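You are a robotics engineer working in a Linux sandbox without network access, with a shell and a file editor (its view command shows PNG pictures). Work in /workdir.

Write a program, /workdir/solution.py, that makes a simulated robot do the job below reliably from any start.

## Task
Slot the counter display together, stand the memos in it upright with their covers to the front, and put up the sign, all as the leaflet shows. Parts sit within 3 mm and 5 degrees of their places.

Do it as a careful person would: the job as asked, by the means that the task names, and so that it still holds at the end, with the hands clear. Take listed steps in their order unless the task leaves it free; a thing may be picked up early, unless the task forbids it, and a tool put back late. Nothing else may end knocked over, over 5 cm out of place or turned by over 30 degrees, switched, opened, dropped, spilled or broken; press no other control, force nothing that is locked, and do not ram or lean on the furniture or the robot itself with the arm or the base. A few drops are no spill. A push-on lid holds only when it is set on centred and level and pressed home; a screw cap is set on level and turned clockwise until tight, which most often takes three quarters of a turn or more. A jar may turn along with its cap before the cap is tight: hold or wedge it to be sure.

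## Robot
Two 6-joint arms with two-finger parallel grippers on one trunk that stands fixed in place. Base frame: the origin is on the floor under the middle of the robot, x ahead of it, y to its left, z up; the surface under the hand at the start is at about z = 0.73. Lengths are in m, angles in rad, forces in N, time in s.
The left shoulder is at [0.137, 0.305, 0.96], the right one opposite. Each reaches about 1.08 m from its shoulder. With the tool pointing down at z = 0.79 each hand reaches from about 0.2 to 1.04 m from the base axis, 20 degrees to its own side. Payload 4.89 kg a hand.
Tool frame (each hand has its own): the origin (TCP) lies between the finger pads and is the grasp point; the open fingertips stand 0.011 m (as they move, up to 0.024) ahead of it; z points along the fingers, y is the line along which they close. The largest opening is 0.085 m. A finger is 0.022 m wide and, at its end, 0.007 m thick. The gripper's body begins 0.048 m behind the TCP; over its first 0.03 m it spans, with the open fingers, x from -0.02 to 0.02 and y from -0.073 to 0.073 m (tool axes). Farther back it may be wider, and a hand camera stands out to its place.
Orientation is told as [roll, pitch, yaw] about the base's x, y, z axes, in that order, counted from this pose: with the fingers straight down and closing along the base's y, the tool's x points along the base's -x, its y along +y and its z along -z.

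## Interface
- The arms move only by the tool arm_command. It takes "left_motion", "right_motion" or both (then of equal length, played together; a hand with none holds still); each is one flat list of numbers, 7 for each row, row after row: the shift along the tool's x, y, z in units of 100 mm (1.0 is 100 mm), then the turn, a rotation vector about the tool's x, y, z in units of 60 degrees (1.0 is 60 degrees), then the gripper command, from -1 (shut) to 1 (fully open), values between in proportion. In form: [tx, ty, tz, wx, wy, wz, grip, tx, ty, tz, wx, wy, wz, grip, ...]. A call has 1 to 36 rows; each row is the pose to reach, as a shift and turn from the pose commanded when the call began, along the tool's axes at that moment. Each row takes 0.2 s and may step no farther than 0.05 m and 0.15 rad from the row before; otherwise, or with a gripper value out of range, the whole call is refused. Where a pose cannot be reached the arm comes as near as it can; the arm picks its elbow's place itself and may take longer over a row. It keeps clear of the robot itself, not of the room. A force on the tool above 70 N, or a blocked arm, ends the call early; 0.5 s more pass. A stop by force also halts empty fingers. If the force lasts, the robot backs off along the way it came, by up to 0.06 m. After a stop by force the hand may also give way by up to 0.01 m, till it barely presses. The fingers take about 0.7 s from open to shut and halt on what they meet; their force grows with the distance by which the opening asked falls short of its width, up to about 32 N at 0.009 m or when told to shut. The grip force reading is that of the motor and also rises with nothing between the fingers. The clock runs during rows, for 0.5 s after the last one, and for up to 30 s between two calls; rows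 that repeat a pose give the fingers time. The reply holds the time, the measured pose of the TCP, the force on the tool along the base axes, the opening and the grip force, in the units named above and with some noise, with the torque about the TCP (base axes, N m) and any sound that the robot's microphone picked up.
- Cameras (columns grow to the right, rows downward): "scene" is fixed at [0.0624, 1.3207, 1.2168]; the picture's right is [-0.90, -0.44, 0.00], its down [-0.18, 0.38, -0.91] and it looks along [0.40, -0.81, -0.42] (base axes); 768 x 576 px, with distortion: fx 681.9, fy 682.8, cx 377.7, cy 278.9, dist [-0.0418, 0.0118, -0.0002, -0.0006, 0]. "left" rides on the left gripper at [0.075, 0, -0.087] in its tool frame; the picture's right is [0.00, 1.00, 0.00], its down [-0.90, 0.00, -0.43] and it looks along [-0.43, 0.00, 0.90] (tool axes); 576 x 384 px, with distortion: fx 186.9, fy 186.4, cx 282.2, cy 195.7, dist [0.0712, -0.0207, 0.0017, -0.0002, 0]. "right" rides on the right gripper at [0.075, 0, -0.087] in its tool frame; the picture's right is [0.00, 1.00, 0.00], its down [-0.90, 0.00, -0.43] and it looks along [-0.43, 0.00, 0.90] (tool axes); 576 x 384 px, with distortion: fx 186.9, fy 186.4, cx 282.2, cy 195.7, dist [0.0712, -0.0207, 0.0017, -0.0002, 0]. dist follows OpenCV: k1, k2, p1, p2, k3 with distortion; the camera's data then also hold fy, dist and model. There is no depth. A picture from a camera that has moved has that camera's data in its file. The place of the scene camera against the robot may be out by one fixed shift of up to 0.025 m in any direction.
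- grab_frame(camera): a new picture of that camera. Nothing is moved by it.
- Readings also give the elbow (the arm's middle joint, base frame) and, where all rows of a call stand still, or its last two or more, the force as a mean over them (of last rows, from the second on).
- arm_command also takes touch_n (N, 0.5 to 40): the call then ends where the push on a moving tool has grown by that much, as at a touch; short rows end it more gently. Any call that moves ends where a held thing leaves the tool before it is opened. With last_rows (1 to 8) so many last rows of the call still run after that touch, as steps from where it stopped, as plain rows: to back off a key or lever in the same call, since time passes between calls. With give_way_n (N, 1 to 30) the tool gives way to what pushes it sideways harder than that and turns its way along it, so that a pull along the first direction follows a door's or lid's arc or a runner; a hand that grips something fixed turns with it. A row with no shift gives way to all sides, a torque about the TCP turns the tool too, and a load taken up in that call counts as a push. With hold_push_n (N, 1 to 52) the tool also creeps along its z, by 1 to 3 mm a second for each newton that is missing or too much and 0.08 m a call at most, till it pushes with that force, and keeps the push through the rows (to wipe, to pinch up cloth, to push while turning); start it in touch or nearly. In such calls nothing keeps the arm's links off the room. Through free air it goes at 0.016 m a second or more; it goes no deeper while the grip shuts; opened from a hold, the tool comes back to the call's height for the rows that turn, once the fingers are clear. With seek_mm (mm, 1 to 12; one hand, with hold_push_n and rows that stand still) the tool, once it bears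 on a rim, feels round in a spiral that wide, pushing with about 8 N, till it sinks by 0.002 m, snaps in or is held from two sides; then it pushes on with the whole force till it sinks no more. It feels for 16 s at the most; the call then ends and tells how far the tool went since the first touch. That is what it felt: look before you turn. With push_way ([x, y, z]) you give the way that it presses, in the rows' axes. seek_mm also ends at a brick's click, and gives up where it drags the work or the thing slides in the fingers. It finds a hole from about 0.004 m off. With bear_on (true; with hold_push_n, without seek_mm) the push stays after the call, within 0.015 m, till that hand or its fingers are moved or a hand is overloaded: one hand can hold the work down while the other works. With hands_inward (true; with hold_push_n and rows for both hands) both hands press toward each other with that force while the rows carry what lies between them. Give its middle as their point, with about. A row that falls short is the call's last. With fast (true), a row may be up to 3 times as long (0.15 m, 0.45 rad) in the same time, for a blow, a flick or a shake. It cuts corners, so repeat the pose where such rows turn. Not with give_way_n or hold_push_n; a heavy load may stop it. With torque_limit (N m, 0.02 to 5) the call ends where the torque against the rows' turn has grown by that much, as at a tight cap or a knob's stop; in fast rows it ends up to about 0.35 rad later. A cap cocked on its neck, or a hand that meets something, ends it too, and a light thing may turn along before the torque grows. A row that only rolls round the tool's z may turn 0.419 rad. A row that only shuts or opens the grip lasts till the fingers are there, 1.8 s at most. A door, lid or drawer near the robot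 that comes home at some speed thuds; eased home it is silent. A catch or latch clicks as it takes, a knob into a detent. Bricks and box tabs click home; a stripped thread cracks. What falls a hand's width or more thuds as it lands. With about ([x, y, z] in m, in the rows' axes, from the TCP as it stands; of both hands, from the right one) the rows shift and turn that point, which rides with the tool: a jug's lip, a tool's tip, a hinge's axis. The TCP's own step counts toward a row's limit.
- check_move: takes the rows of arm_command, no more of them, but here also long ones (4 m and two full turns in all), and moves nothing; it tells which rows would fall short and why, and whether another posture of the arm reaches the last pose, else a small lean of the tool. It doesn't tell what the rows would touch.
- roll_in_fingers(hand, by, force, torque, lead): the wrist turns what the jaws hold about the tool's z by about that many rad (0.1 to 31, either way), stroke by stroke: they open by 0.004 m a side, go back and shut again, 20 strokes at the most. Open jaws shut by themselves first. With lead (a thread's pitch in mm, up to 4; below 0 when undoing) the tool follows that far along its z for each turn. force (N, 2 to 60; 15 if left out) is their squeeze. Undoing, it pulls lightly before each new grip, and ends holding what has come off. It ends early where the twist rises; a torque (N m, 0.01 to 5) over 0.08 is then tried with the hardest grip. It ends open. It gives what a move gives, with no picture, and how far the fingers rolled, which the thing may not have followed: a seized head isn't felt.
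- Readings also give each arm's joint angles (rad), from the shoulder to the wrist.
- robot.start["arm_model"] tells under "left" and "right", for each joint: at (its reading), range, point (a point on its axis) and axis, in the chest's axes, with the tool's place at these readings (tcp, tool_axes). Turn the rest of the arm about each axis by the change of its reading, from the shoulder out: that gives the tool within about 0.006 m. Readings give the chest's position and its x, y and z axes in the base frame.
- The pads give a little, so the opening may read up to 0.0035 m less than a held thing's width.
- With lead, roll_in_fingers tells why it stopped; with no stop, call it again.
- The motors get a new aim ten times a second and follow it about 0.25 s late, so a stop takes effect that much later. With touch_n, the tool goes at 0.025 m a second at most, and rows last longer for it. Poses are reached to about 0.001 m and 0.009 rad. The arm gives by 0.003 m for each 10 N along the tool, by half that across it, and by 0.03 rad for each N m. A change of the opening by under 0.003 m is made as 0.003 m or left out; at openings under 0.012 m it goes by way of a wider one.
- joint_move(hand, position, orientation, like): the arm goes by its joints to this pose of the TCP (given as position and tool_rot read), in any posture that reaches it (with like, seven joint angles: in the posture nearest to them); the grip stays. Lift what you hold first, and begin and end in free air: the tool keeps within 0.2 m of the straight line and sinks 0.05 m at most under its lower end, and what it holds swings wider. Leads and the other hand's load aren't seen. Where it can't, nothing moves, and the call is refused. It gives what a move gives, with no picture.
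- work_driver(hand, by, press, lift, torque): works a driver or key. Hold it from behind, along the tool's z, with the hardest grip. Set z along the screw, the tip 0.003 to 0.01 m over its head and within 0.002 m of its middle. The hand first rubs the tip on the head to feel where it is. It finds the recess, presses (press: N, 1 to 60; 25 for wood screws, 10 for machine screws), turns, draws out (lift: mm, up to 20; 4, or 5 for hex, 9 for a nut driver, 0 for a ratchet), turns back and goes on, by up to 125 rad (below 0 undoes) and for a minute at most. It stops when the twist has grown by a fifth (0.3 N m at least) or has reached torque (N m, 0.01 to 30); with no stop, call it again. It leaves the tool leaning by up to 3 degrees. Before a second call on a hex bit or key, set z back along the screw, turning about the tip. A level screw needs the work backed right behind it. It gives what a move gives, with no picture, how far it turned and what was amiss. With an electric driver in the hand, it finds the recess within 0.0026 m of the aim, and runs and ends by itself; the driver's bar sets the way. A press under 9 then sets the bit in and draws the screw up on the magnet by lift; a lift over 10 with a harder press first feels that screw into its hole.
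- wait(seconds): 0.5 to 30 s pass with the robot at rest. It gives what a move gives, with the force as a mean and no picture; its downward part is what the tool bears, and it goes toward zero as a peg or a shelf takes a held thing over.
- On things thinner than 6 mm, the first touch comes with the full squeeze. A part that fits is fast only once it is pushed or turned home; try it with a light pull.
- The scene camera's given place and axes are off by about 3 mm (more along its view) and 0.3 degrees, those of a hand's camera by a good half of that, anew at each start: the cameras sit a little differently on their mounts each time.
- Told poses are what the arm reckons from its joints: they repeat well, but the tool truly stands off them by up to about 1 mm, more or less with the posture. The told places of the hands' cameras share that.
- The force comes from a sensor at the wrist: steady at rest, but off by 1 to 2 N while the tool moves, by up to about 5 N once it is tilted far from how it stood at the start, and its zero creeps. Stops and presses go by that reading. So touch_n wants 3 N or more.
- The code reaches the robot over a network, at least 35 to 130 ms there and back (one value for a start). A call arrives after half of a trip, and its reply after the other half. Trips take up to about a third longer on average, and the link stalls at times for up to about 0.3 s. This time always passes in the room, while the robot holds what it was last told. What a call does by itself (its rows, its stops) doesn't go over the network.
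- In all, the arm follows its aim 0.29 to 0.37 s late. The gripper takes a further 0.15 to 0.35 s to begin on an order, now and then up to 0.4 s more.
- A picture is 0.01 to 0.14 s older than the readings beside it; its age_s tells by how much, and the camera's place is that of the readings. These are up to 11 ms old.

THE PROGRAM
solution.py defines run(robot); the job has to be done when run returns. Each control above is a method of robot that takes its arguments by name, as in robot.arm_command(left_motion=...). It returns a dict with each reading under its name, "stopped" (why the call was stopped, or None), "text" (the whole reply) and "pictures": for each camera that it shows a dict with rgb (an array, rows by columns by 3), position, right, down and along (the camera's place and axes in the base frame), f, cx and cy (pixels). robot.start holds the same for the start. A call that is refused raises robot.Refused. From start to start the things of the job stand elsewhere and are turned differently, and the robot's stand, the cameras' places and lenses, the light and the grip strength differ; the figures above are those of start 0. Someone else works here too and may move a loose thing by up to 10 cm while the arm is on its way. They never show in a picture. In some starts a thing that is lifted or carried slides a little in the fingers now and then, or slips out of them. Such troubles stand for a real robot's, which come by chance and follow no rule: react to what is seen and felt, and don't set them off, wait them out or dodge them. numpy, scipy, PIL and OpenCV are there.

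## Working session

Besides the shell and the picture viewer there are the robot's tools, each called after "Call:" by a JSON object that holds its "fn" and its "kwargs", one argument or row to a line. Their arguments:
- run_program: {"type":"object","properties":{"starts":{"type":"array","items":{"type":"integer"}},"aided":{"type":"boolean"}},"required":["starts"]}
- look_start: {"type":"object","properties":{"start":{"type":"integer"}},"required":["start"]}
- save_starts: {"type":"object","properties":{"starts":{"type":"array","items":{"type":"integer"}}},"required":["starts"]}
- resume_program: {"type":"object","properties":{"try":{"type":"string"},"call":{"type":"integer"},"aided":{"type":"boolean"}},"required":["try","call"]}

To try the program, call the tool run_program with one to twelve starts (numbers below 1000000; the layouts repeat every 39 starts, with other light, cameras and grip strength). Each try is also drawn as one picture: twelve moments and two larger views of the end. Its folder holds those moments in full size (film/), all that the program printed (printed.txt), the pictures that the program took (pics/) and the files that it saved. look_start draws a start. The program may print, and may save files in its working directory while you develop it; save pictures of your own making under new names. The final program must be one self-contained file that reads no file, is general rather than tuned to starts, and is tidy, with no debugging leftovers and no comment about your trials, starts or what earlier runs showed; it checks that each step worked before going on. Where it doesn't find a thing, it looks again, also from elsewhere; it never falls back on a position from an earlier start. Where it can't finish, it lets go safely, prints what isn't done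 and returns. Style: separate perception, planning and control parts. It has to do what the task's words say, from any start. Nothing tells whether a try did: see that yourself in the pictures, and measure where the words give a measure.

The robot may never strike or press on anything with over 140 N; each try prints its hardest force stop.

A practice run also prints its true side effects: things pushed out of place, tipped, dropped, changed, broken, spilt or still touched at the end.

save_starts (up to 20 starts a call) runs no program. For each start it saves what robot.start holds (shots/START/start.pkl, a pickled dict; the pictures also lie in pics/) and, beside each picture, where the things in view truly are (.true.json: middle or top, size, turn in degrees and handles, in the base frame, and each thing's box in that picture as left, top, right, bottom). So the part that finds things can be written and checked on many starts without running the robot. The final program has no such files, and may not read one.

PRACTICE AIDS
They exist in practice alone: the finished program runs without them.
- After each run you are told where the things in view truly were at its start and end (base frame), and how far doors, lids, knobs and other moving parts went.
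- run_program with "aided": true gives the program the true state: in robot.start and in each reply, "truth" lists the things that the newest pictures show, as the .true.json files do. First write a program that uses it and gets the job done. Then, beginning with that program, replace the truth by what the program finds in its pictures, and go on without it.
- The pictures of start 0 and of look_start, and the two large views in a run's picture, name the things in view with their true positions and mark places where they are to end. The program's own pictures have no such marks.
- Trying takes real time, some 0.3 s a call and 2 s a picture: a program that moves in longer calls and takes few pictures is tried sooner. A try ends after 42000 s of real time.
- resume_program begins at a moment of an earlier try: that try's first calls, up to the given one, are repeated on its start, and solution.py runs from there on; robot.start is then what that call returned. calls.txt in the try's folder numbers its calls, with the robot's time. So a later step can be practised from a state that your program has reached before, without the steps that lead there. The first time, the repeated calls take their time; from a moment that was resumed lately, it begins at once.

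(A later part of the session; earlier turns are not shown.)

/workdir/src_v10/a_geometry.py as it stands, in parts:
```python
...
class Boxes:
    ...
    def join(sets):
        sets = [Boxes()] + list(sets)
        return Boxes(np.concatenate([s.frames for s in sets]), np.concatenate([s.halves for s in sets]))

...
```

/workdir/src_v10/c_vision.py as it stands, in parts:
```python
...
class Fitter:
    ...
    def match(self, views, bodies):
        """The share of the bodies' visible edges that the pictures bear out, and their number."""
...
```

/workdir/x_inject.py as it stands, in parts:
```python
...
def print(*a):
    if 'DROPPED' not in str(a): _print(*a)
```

```bash
cd /workdir && sed -n 351,700p src/h_job.py; cat state.py harness.py
```

```text
    def setting(self, hand, step, *seats):
        setting = self.planner.setting(hand.pick(), step, seats=seats)
        if setting is None:
            raise Trouble("the part cannot be brought to its seat as it is held")
        return setting

    def bring(self, hand, stand, seat, entry):
        """Bring the held part over a seat of a stand, and look at it there with the other hand watching."""
        part, seat = hand.load, stand.pose @ seat
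        top = max(b.boxes.corners()[:, 2].max() for b in self.scene.group(stand))
        self.travel(hand, self.planner.highest(hand, seat @ inv(part.local), top + 0.025 - seat[2, 3]))
        poses = np.array([part.pose, *raised(seat, entry, 0)])
        self.post_watcher(hand, part, poses, poses @ inv(part.local))
        self.sight(hand, stand, clear=True)

    def hover(self, hand, over):
        """Bring the held part from high up to a pose just over a seat."""
        if self.rig.go(hand, over @ inv(hand.load.local), 0.01, touch_n=4):
            raise Trouble("the part met something over its seat")

    def height(self, step):
        """How high the step's part stands over its seat."""
        return (inv(self.scene.stands[BASE].pose @ step.home) @ step.part.pose)[2, 3]

    def aim(self, hand, aimed, slack, nudge):
        """Set the held part, within a slack in millimetres, at a pose over a slot or a nudge beside it."""
        part, slack = hand.load, np.array(slack) * MM
        points, aimed = part.shape.boxes.corners() * (1, 0, 0.5), aimed @ pose((*(1.5 * slack * nudge), 0))
        self.rig.settle(hand, aimed @ inv(part.local),
                        lambda tool: (abs(carry(inv(aimed) @ tool @ part.local, points) - points)[:, :2] / slack).max())
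        note('aimed', nudge, mm(inv(aimed) @ part.pose))

    def slide(self, hand, step, goal):
        """Move the held part along its way in to a height, and look. Returns whether it went as it should."""
        fit, start, base = FITS[step.shape], self.height(step), self.scene.stands[BASE]
        seat = base.pose @ step.home
        planned = seat @ step.way_in(start)
        error = twist(inv(planned) @ hand.load.pose) * fit.steer * (start < step.entry)
        way = np.linspace(start, goal, int(abs(start - goal) / 0.0015) + 2)[1:]
        shares = ramp(abs(way - start), 0, min(0.004, abs(goal - start)))
        self.rig.follow(hand, [seat @ step.way_in(h) @ untwist(-share * error) @ inv(planned) @ hand.aim
                               for h, share in zip(way, shares)], touch_n=fit.push if goal < start else self.PULL)
        moved = self.sight(hand, base, clear=False)
        note('slid', goal * 1000, mm(inv(base.pose @ step.home) @ hand.load.pose), hand.force, moved * 1000)
        return moved < 0.003 and self.height(step) < start - 0.0015

    def insert(self, hand, step, early):
        """Lower the part into its seat from halt to halt. Returns whether it got far enough to be let go."""
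        fit = FITS[step.shape]
        goals = [halt * MM for halt in fit.halts if halt * MM > early + 0.004] + [early or -0.004]

        def descend():
            for goal in goals:
                while self.height(step) > max(goal + 0.003, 0.0012):
                    if not self.slide(hand, step, goal):
                        return

        descend()
        for _ in range(fit.lifts):
            if fit.engaged * MM < self.height(step) < step.entry - 0.01:
                self.slide(hand, step, self.height(step) + 0.014)
                descend()
        return self.height(step) < fit.engaged * MM

    def withdraw(self, hand):
        """Lift a hand straight up until it is clear of everything. A part that holds fast is left behind."""
        start, heights = hand.aim, np.arange(0, 0.13, 0.004)
        gaps = hand.tool().gaps_at(raised(start, *heights), self.scene.obstacles([hand.load]), 0.01)
        clear = self.planner.highest(hand, start, heights[gaps < 0.003].max(initial=0) + 0.008)
        if self.rig.go(hand, clear, 0.005, touch_n=self.PULL) and hand.load:
            self.rig.go(hand, start, 0.003, touch_n=self.PULL + 3)
            self.lose(hand.load)
            raise Trouble("the part holds fast")

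    def misfit(self, step):
        """How far each corner of the step's part is from its place, in the seat's axes."""
        corners = step.shape.boxes.corners()
        return carry(inv(step.home) @ step.part.local, corners) - corners

    def press(self, step, force, avoid):
        """Push the part down with the shut fingertips: a rail at its higher end, or across from a spot to avoid.

        Returns the hand that did it, the spot along the part, and how high the part was felt to stand there.
        """
        part, rig = step.part, self.rig
        slope = (inv(step.home) @ part.local)[2, 0]
        end = np.clip(slope / 0.012, -1, 1) if avoid is None else -np.copysign(1, avoid)
        x = {UPRIGHT: 0.019, RAIL: 0.1 * end, NAME_RAIL: 0.1 * end}.get(part.shape, 0)
        depth = np.clip(self.height(step) + slope * x, 0, 0.014)
        found = self.planner.pressing(part, x, depth)
        if found is None:
            raise Trouble("there is no room to press the part home")
        hand, tool = found
        hand.asked = 0
        (self.move if hand.duty is WORKING else self.travel)(hand, shifted(tool, 0.02 * UP))
        rig.settle(hand, shifted(tool, 0.008 * UP), lambda now: norm((now - tool)[:2, 3]) / 0.001)
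        rig.lower(hand, 0.01 + depth + force * 0.0003, force)
        spot = (inv(part.pose) @ tool)[0, 3]
        level = tool[2, 3] - self.height(step) - slope * spot
        felt = hand.pose[2, 3] - level
        if part.shape in (RAIL, NAME_RAIL) and felt > 0.006:
            # The rail may rest on a tooth beside its notch.
            note('rub', felt * 1000)
            across = np.copysign(1, -self.misfit(step)[:, 1].mean()) * (part.parent.pose @ step.home)[:3, 1]
            felt = rig.rub(hand, across, force) - level
        note('pressed', hand.side, force, 'at', spot * 1000, 'felt', felt * 1000, hand.force)
        part.local = part.seat = shifted(step.home, max(felt, 0) * UP)
        rig.go(hand, self.planner.highest(hand, tool, 0.02), 0.015)
        return hand, spot, felt

    @staticmethod
    def least_share(part):
        """The share of its edges by which a part counts as seen. A memo's edges line up with its neighbours'."""
        return 0.5 if part.shape is MEMO else 0.36

    def inspect(self, views, step):
        """Find the step's part in the display, in or over its seat. Returns the share of its edges borne out."""
        part, span = step.part, FITS[step.shape].search
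        share = self.scene.locate(views, part, span, pose(part.shape.boxes.corners().mean(0)),
                                  raised(step.home, 0, span[2]), step.home[2, 3])
        part.seat = part.local
        note('sits', part.shape.name, share, self.misfit(step).mean(0) * 1000, self.misfit(step)[:, 2].max() * 1000, mm(inv(step.home) @ part.local)[3:])
        return share

    def sits_well(self, step, height):
        """Whether the part is in its place, and less than a height over it. A snug slot holds it square."""
        error = untwist(twist(inv(step.home) @ step.part.local) * (IN_PLANE if FITS[step.shape].snug else 1))
        middle = step.shape.boxes.corners()[:, 2].max() / 2 * UP
        return (self.misfit(step)[:, 2].max() < height and norm((carry(error, middle) - middle)[:2]) < 0.003
                and norm(twist(error)[3:]) < 4 * DEG)

    def set_in(self, hand, step, attempt):
        """Put the held part in its seat."""
        base = self.scene.stands[BASE]
        step.home = self.setting(hand, step).seat
        self.bring(hand, base, step.home, step.entry)
        self.hover(hand, base.pose @ self.setting(hand, step, step.home).seat @ step.way_in(step.entry + 0.006))
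        for nudge in self.NUDGES[3 * (attempt % 3):][:3]:
            self.sight(hand, base, clear=True)
            early = self.setting(hand, step, step.home).early
            self.aim(hand, base.pose @ step.home @ step.way_in(step.entry + 0.004), FITS[step.shape].slack, nudge)
            if self.insert(hand, step, early):
                self.let_go(hand, base, inv(base.pose) @ step.part.pose, FITS[step.shape].play)
                return
            self.withdraw(hand)
        raise Trouble("the part does not go in")

    def finish(self, hand, step):
        """Look at the part in the display, and press it down for as long as it stands too high.

        The more presses in a row have felt it to be down, the higher it may look in the pictures.
        """
        part, fit, down = step.part, FITS[step.shape], []
        for force in (*self.PRESSES, None):
            self.post_watcher(hand, part, part.pose[None], hand.pose[None])
            views = self.pictures(hand)
            self.scene.track(views, part.parent)
            if self.inspect(views, step) < self.least_share(part):
                self.lose(part)
                raise Trouble("the part is not to be seen in its place")
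            allowed = (0.0009 if fit.snug else 0.002, 0.002, 0.0035, np.inf)[min(len(down), 3)]
            if self.sits_well(step, allowed if force else max(allowed, 0.003)):
                part.local, part.seat = step.home if fit.snug else part.local, step.home
                return
            if not force or self.height(step) > (fit.engaged + 1) * MM:
                break
            hand, spot, felt = self.press(step, force, down[-1] if down else None)
            down = down + [spot] if abs(felt) < 0.002 else []
        step.stuck = not any(later.done for later in self.steps[self.steps.index(step):])
        raise Trouble("the part does not sit in its place")

    def shift_base(self):
        """Slide the base a little where that brings its seats within easy reach."""
        base, rig = self.scene.stands[BASE], self.rig
        move = self.planner.base_move([step for step in self.steps if not step.done])
        if move is None:
            return
        (pick, goal), hand = move, move[0].hand
        note('shift', hand.side, mm(pick.grasp), mm(inv(base.pose) @ goal))
        self.approach(pick)
        self.close_on(pick, base.pose @ pick.grasp)
        try:
            rig.go(hand, shifted(hand.aim, 0.005 * UP))
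            rig.go(hand, shifted(goal @ inv(base.local), 0.005 * UP), 0.008)
            rig.go(hand, goal @ inv(base.local), 0.002)
        finally:
            self.let_go(hand, None, standing(*base.pose[:2, 3], TABLE_Z, heading(base.pose)), None)
        self.confirm(self.pictures(hand), base)

    def lose(self, part):
        """Take note that a part has to be looked for."""
        note('DROP', part.shape.name, mm(part.pose))
        self.lost[part] = part.pose
        self.scene.bodies.remove(part)
        for hand in self.rig.hands:
            hand.load = None if hand.load is part else hand.load

    def find_lost(self, step, attempt):
        """Find the step's part where it has dropped to: in its rack, in the display, or loose beside them."""
        scene, part, base = self.scene, step.part, self.scene.stands[BASE]
        dropped, places = self.lost[part], [part.origin, (base, step.home, FITS[step.shape].play)]
        for stand, seat, play in sorted(places, key=lambda at: norm((at[0].pose @ at[1] - dropped)[:2, 3])):
            views = self.look_round(stand) + [self.rig.look()]
            self.confirm(views, stand)
            views += self.look_about(self.lost[part][:3, 3], attempt)
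            floors = 0, stand.shape.boxes.corners()[:8, 2].max()
            loose, lying = scene.find_fallen(views, part, self.lost[part], floors), part.local
            part.parent, part.local, part.seat, part.play = stand, seat, seat, play
            seated = (self.inspect(views, step) if stand is base else
                      scene.locate(views, part, spread(10, 0, 14, 0, 8, 0), floor=seat[2, 3]))
            note('lost part', loose, seated, mm(lying))
            if loose > max(0.5, seated + 0.12):
                part.parent, part.local, part.seat, part.play = None, lying, lying, self.LOOSE_PLAY
                step.part = None
            elif seated < (self.least_share(part) if stand is base else 0.36):
                continue
            scene.bodies.append(part)
            del self.lost[part]
            return
        raise Trouble("the part is not to be found")

    def fetch(self, step, attempt):
        """Take a part for the step."""
        kind = step.shape, step.colour
        parts = [step.part] if step.part else [b for b in self.scene.unused() if (b.shape, b.colour) == kind]
        pick, step.stuck = self.planner.fetch(step, parts) or self.planner.fetch(step, parts, tight=True), False
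        if pick is None:
            step.part = next(filter(is_loose, parts), step.part)
            if step.part and is_loose(step.part):
                self.drag(step.part)
            raise Trouble("no hand can bring the part to its seat")
        note('==', step.name, pick.hand.side, mm(pick.grasp))
        step.part = pick.part
        step.picks.append(pick)
        if is_loose(pick.part):
            self.pick_up(pick)
        else:
            self.take(pick, step, attempt)

    def carry_out(self, step, attempt):
        """Go on with a step from wherever it stands."""
        if step.part in self.lost:
            self.find_lost(step, attempt)
        placed = step.part and step.part.parent is self.scene.stands[BASE] and not step.stuck
        if self.holder() is None and not placed:
            self.fetch(step, attempt)
        handovers = itertools.count()
        while self.holder() and self.planner.setting(self.holder().pick(), step) is None:
            if next(handovers) > 2 or not self.hand_over(self.holder(), step):
                self.put_back(self.holder())
                raise Trouble("the part has to be taken anew")
        hand = self.holder() or next((hand for hand in self.rig.hands if hand.duty is WORKING), self.rig.hands[0])
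        if hand.load:
            self.set_in(hand, step, attempt)
        self.finish(hand, step)
        step.done = True

    def recover(self):
        """Take note of a part that has slipped out, and get the hands free of whatever they have run into."""
        for hand in self.rig.hands:
            if hand.load and hand.opening < THINNEST:
                self.lose(hand.load)
        for hand in self.rig.hands:
            if hand.duty is WORKING:
                if not hand.load and not hand.asked:
                    self.rig.grip(hand, min(hand.opening + 0.014, WIDEST))
                self.withdraw(hand)

    def insist(self, name, action):
        """Try something until it works. Returns whether it did."""
        for attempt in range(self.TRIES):
            try:
                note('STATE', _keep(self))
                if attempt:
                    self.recover()
                action(attempt)
                return True
            except (Trouble, ValueError) as trouble:
                print(f"{name}: {trouble}")
                note('TROUBLE', name, trouble)
        return False

    def assemble(self):
        """Work through the steps that are still open, in their order. Returns whether all were done."""
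        return all(step.done or self.insist(step.name, lambda attempt: self.carry_out(step, attempt))
                   for step in self.steps)

    def review(self):
        """Look the display over, and open the steps again whose parts are no longer to be seen in it."""
        base = self.scene.stands[BASE]
        views = self.look_round(base) + [self.rig.look()]
        self.confirm(views, base)
        for step in self.steps:
            share, count = self.scene.fitter.match(views, [step.part])
            note('review', step.name, share, count)
            step.done = count < 30 or share > 0.85 * self.least_share(step.part)

    def clear_away(self, attempt):
        """Put back, or else lay down, what is still in a hand, and take both hands to their rests."""
        if self.holder():
            (self.put_back if attempt < 4 else self.lay_down)(self.holder())
        for hand in self.rig.hands:
            self.park(hand)

    def do(self):
        self.get_up()
        if self.insist("survey", self.survey):
            self.insist("base", lambda attempt: self.shift_base())
            if self.assemble() and self.insist("last look", lambda attempt: self.review()):
                self.assemble()
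        self.insist("clearing away", self.clear_away)
        left = [step.name for step in self.steps if not step.done]
        print("Not done: " + ", ".join(left) if left else "The display is complete.")


def run(robot):
    Job(robot).do()


def _snap(job):
    sc = job.scene; B = list(sc.bodies) + [b for b in job.lost if b not in sc.bodies]
    frames = [h.frame for h in job.rig.hands]
    def ref(b): return None if b is None else ('hand', frames.index(b)) if b in frames else ('body', B.index(b))
    return dict(bodies=[(b.shape.name, b.local, b.seat, b.play, ref(b.parent), b.colour, b in sc.bodies) for b in B],
                origins=[b.origin and (ref(b.origin[0]),) + tuple(b.origin[1:]) for b in B],
                stands={s.name: B.index(b) for s, b in sc.stands.items()},
                hands=[(h.mount.local, ref(h.load), h.duty, h.aim, h.asked) for h in job.rig.hands],
                scene=job.rig.scene_mount.local, calibrated=job.rig.calibrated,
                fallen=[(B.index(b), T) for b, T in job.lost.items()],
                steps=[(ref(s.part), None, s.done, getattr(s, 'home', s.seat), getattr(s, 'stuck', False)) for s in job.steps])
def _restore(job, d):
    S = {s.name: s for s in (BASE, UPRIGHT, MEMO, SIGN, LEAFLET, NAME_RAIL, RAIL, UPRIGHT_RACK, RAIL_RACK, LONG_RACK, SHORT_RACK)}
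    B = [Body(S[r[0]], r[1]) for r in d['bodies']]
    def get(r): return None if r is None else job.rig.hands[r[1]].frame if r[0] == 'hand' else B[r[1]]
    for b, r in zip(B, d['bodies']): b.seat, b.play, b.parent, b.colour = r[2], r[3], get(r[4]), r[5]
    job.scene.bodies[:] = [b for b, r in zip(B, d['bodies']) if r[6]]
    job.scene.stands.update({S[n]: B[k] for n, k in d['stands'].items()})
    for h, r in zip(job.rig.hands, d['hands']): h.mount.local, h.load, h.duty, h.aim, h.asked = r[0], get(r[1]), {x: x for x in (RESTING, WORKING, WATCHING)}[r[2]], r[3], r[4]
    job.rig.scene_mount.local, job.rig.calibrated = d['scene'], d['calibrated']
    job.lost.update({B[k]: T for k, T in d['fallen']})
    for s, r in zip(job.steps, d['steps']): s.part, s.origin, s.done, s.home, s.stuck = get(r[0]), r[1] and (get(r[1][0]),) + tuple(r[1][1:]), r[2], *(r[3:] or (s.seat, False))
    for s in job.steps:
        if s.origin: s.part.origin = s.origin
    for b, o in zip(B, d.get('origins', ())): b.origin = o and (get(o[0]),) + tuple(o[1:])
_STATES = {}
def _keep(job): _STATES[len(_ROBOT.log) - 1] = _snap(job); return ''


import pickle as _pickle, traceback as _tb, time as _time
_run = run
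class _Logged:
    def __init__(s, robot):
        s._r = robot; s.log = []; s.Refused = robot.Refused; s.start = robot.start; s._add('start', {}, robot.start)
    def _add(s, name, kw, r):
        r = dict(r)
        if r.get('pictures'): r['pictures'] = {c: {k: v for k, v in p.items() if k != 'rgb'} for c, p in r['pictures'].items()}
        s.log.append((name, kw, r))
    def __getattr__(s, name):
        def call(**kw):
            r = getattr(s._r, name)(**kw); s._add(name, kw, r); return r
        return call
_NOTES = []
def note(*a):
    _NOTES.append(f'[{len(_ROBOT.log)-1}] ' + ' '.join(np.array2string(x, precision=2, suppress_small=True, max_line_width=200) if isinstance(x, np.ndarray) else f'{x:.2f}' if isinstance(x, float) else str(x) for x in a))
def run(robot):
    global _ROBOT
    _ROBOT = _Logged(robot); t = _time.time()
    try: _run(_ROBOT)
    except Exception: print(_tb.format_exc()[-300:]); note(_tb.format_exc())
    finally:
        note('real', _time.time() - t, 'cpu', _time.process_time())
        _pickle.dump(_ROBOT.log, open('log.pkl', 'wb')); _pickle.dump(_STATES, open('states.pkl', 'wb')); open('notes.txt', 'w').write('\n'.join(_NOTES) + '\n')
def mm(T): t = twist(T); return np.r_[t[:3] * 1000, t[3:] / DEG]
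```

```bash
cd /workdir && cp -r src src_v11 && cat > lint.py <<'EOF'
import ast, sys, re, glob
text = ''.join(l for f in sorted(glob.glob('src/[a-z]_*.py')) for l in open(f) if not re.match(r' *note\(', l))
tree = ast.parse(text); lines = text.split('\n')
for k, l in enumerate(lines):
    if len(l) > 120: print('long', k + 1, len(l), l.strip()[:70])
loads = [n.id for n in ast.walk(tree) if isinstance(n, ast.Name) and isinstance(n.ctx, ast.Load)]
attrs = [n.attr for n in ast.walk(tree) if isinstance(n, ast.Attribute) and isinstance(n.ctx, ast.Load)]
for n in tree.body:
    names = []
    if isinstance(n, (ast.FunctionDef, ast.ClassDef)): names = [n.name]
    if isinstance(n, ast.Assign): names = [x.id for t in n.targets for x in ast.walk(t) if isinstance(x, ast.Name)]
    if isinstance(n, (ast.Import, ast.ImportFrom)): names = [a.asname or a.name for a in n.names]
    for name in names:
        if name not in loads: print('unused global', name)
    if isinstance(n, ast.ClassDef):
        for m in n.body:
            names = [m.name] if isinstance(m, ast.FunctionDef) else [x.id for t in getattr(m, 'targets', []) for x in ast.walk(t) if isinstance(x, ast.Name)]
            for name in names:
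                if name not in attrs and not name.startswith('__'): print('unused member', n.name, name)
stores = {n.attr for n in ast.walk(tree) if isinstance(n, ast.Attribute) and isinstance(n.ctx, ast.Store)}
print('attrs only stored', stores - set(attrs))
for f in ast.walk(tree):
    if isinstance(f, ast.FunctionDef):
        used = {n.id for n in ast.walk(f) if isinstance(n, ast.Name) and isinstance(n.ctx, ast.Load)}
        st = {n.id for n in ast.walk(f) if isinstance(n, ast.Name) and isinstance(n.ctx, ast.Store)} | {a.arg for a in f.args.args}
        left = st - used - {'_', 'self'}
        if left: print('unused local', f.name, left)
        if not ast.get_docstring(f) and f.end_lineno - f.lineno > 7: print('no doc', f.name, f.end_lineno - f.lineno)
import builtins
defined = {n.id for n in ast.walk(tree) if isinstance(n, ast.Name) and isinstance(n.ctx, ast.Store)} | {n.arg for n in ast.walk(tree) if isinstance(n, ast.arg)} | {n.name for n in ast.walk(tree) if isinstance(n, (ast.FunctionDef, ast.ClassDef, ast.ExceptHandler))} | {a.asname or a.name for n in ast.walk(tree) if isinstance(n, (ast.Import, ast.ImportFrom)) for a in n.names} | set(dir(builtins))
print('undefined', set(loads) - defined)
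EOF
python3 lint.py; cat ed.py; grep -n "hand_to\|\.refine(\|\.fit(\|return doubts" src/[a-z]_*.py
```

```text
long 129 122 near &= abs(other.frames[:, k, 3] - self.frames[:, k, 3, None]) < span
long 901 122 corners = np.concatenate([np.reshape(further, (-1, 3))] + [root.boxes.
long 1019 125 flips = [turned(T @ pivot @ pose(turn=np.pi * axis) @ inv(pivot)) for 
long 1188 123 return (GIRTHS[shape].size[abs(self.grasp[:3, 1]).argmax()] if self.by
long 1243 124 face = pose((spot - ((spot - size[2] / 2 * Z) @ z + depth / 2) * z) * 
long 1343 123 cost = 6 * ramp(elbow, 0.7, -0.3) + 8 * ramp(elbow, 0.28, 0.14) + 3 * 
long 1415 124 costs = self.strain(hand, tools[None]) + 10 * (1 - framed) + 0.2 * abs
long 1429 126 found = self.viewpoints(hand, points, (distance,), lambda eye: (0.5 + 
long 1438 127 stages = [(carry(T, outline), Boxes.join([things, worker.boxes(0.001, 
long 1464 123 way_in = [*raised(goal, 0, 0.5 * self.LIFT, self.LIFT), *(backed(goal,
long 1478 125 if cost < np.inf and self.is_clear(pick.hand, way, gripper_boxes(0.008
long 1499 123 costs += 1.5 * sum(norm(holds - pick.grasp, axis=(1, 2)) < 0.3 for pic
long 1515 124 @ pose((-11 * MM * np.sign(tilt), 0, -finger_tip(0) * MM)) for (spot, 
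long 1516 127 costs = np.array([abs(spot - x / MM) / 20 + abs(tilt) / 12 + 2 * (yaw 
long 1528 124 """For a part that lies hemmed in: a hand, a tool pose with its shut t
long 1542 121 or fingers.gaps_at(way[-1] @ part.pose @ np.array(holds), things.grown
long 1545 122 spot = aside * part.pose[:3, np.argmax(GIRTHS[shape].size)] + unit(slo
long 1548 134 if self.strain(hand, tools) < 8 and self.is_clear(hand, tools, gripper
long 1588 125 if (self.is_clear(giver, giving, Boxes.join([pick.fingers(), shape.box
long 1598 121 for spot, yaw in itertools.product(sorted(spots, key=lambda at: norm(a
long 1658 128 if self.can_take(pick) and self.is_clear(hand, tools[:, k], pick.finge
long 1667 123 OUTLOOKS = np.array([[pointing((0, 0, 0), yaw * DEG, tilt * DEG) @ pos
long 1742 123 play = spread(0.5, 0.3, 0.3, 0.04, 0.04, 0.04) if firm else spread(1.3
long 1832 127 ("left", 0.36, 0.58, 0, 5), ("left", 0.54, 0.60, 0, 0), ("left", 0.64,
long 1833 128 (("left", 0.56, 0.42, 0, 10), ("left", 0.42, 0.72, 0, 0), ("left", 0.7
long 1962 126 return norm(carry(root.pose @ inv(before), root.boxes.corners()) - roo
unused global run
attrs only stored {'force'}
no doc base_shape 21
no doc upright_shape 10
no doc rail_shape 10
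no doc __init__ 14
no doc _angles 18
no doc _chain 12
no doc __init__ 12
no doc __init__ 10
no doc layer 11
no doc _looks 14
no doc do 8
undefined set()
def sub(f,a,b,n=1):
    s=open('src/'+f.replace('.py','')+'.py').read(); assert s.count(a)>=1,(f,a); open('src/'+f.replace('.py','')+'.py','w').write(s.replace(a,b) if n==0 else s.replace(a,b,n))
def cut(f,a,b,new):
    s=open('src/'+f.replace('.py','')+'.py').read(); i=s.index(a); j=s.index(b,i) if b else len(s); open('src/'+f.replace('.py','')+'.py','w').write(s[:i]+new+s[j:])
src/b_kit.py:246:    def hand_to(self, parent, play, seat=None):
src/e_scene.py:71:                self.fitter.refine(views, members, {root: self.ON_TABLE}, widths=(1.5, 1.0))
src/e_scene.py:82:        return self.fitter.refine(views, bodies, plays, {m: m.seat for m in movers if m.play is not None}, widths)
src/e_scene.py:88:        self.fit(views, self.bodies, (2.5, 2.0, 1.5))
src/e_scene.py:89:        self.fit(views, self.bodies)
src/e_scene.py:100:        self.fit(views, group, (2.0, 1.5, 1.0, 0.7))
src/e_scene.py:119:            self.fitter.refine(views, [part], {part: part.play})
src/e_scene.py:148:            self.fitter.refine(views, [part], {part: spread(3, 3, 3, 3, 3, 3)})
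src/e_scene.py:176:        self.fitter.refine(views, self.bodies, {mount: mount.play}, widths=(2, 1.5, 1, 0.7, 0.7))
src/e_scene.py:246:    fitter.refine([view], gripper, {mount: mount.play}, {mount: mount.seat})
src/h_job.py:191:        part.hand_to(hand.frame, self.LOOSE_PLAY if pick.by_edges else self.HELD_PLAY)
src/h_job.py:348:        self.scene.fit(views, self.scene.group(stand) + [hand.load])
```

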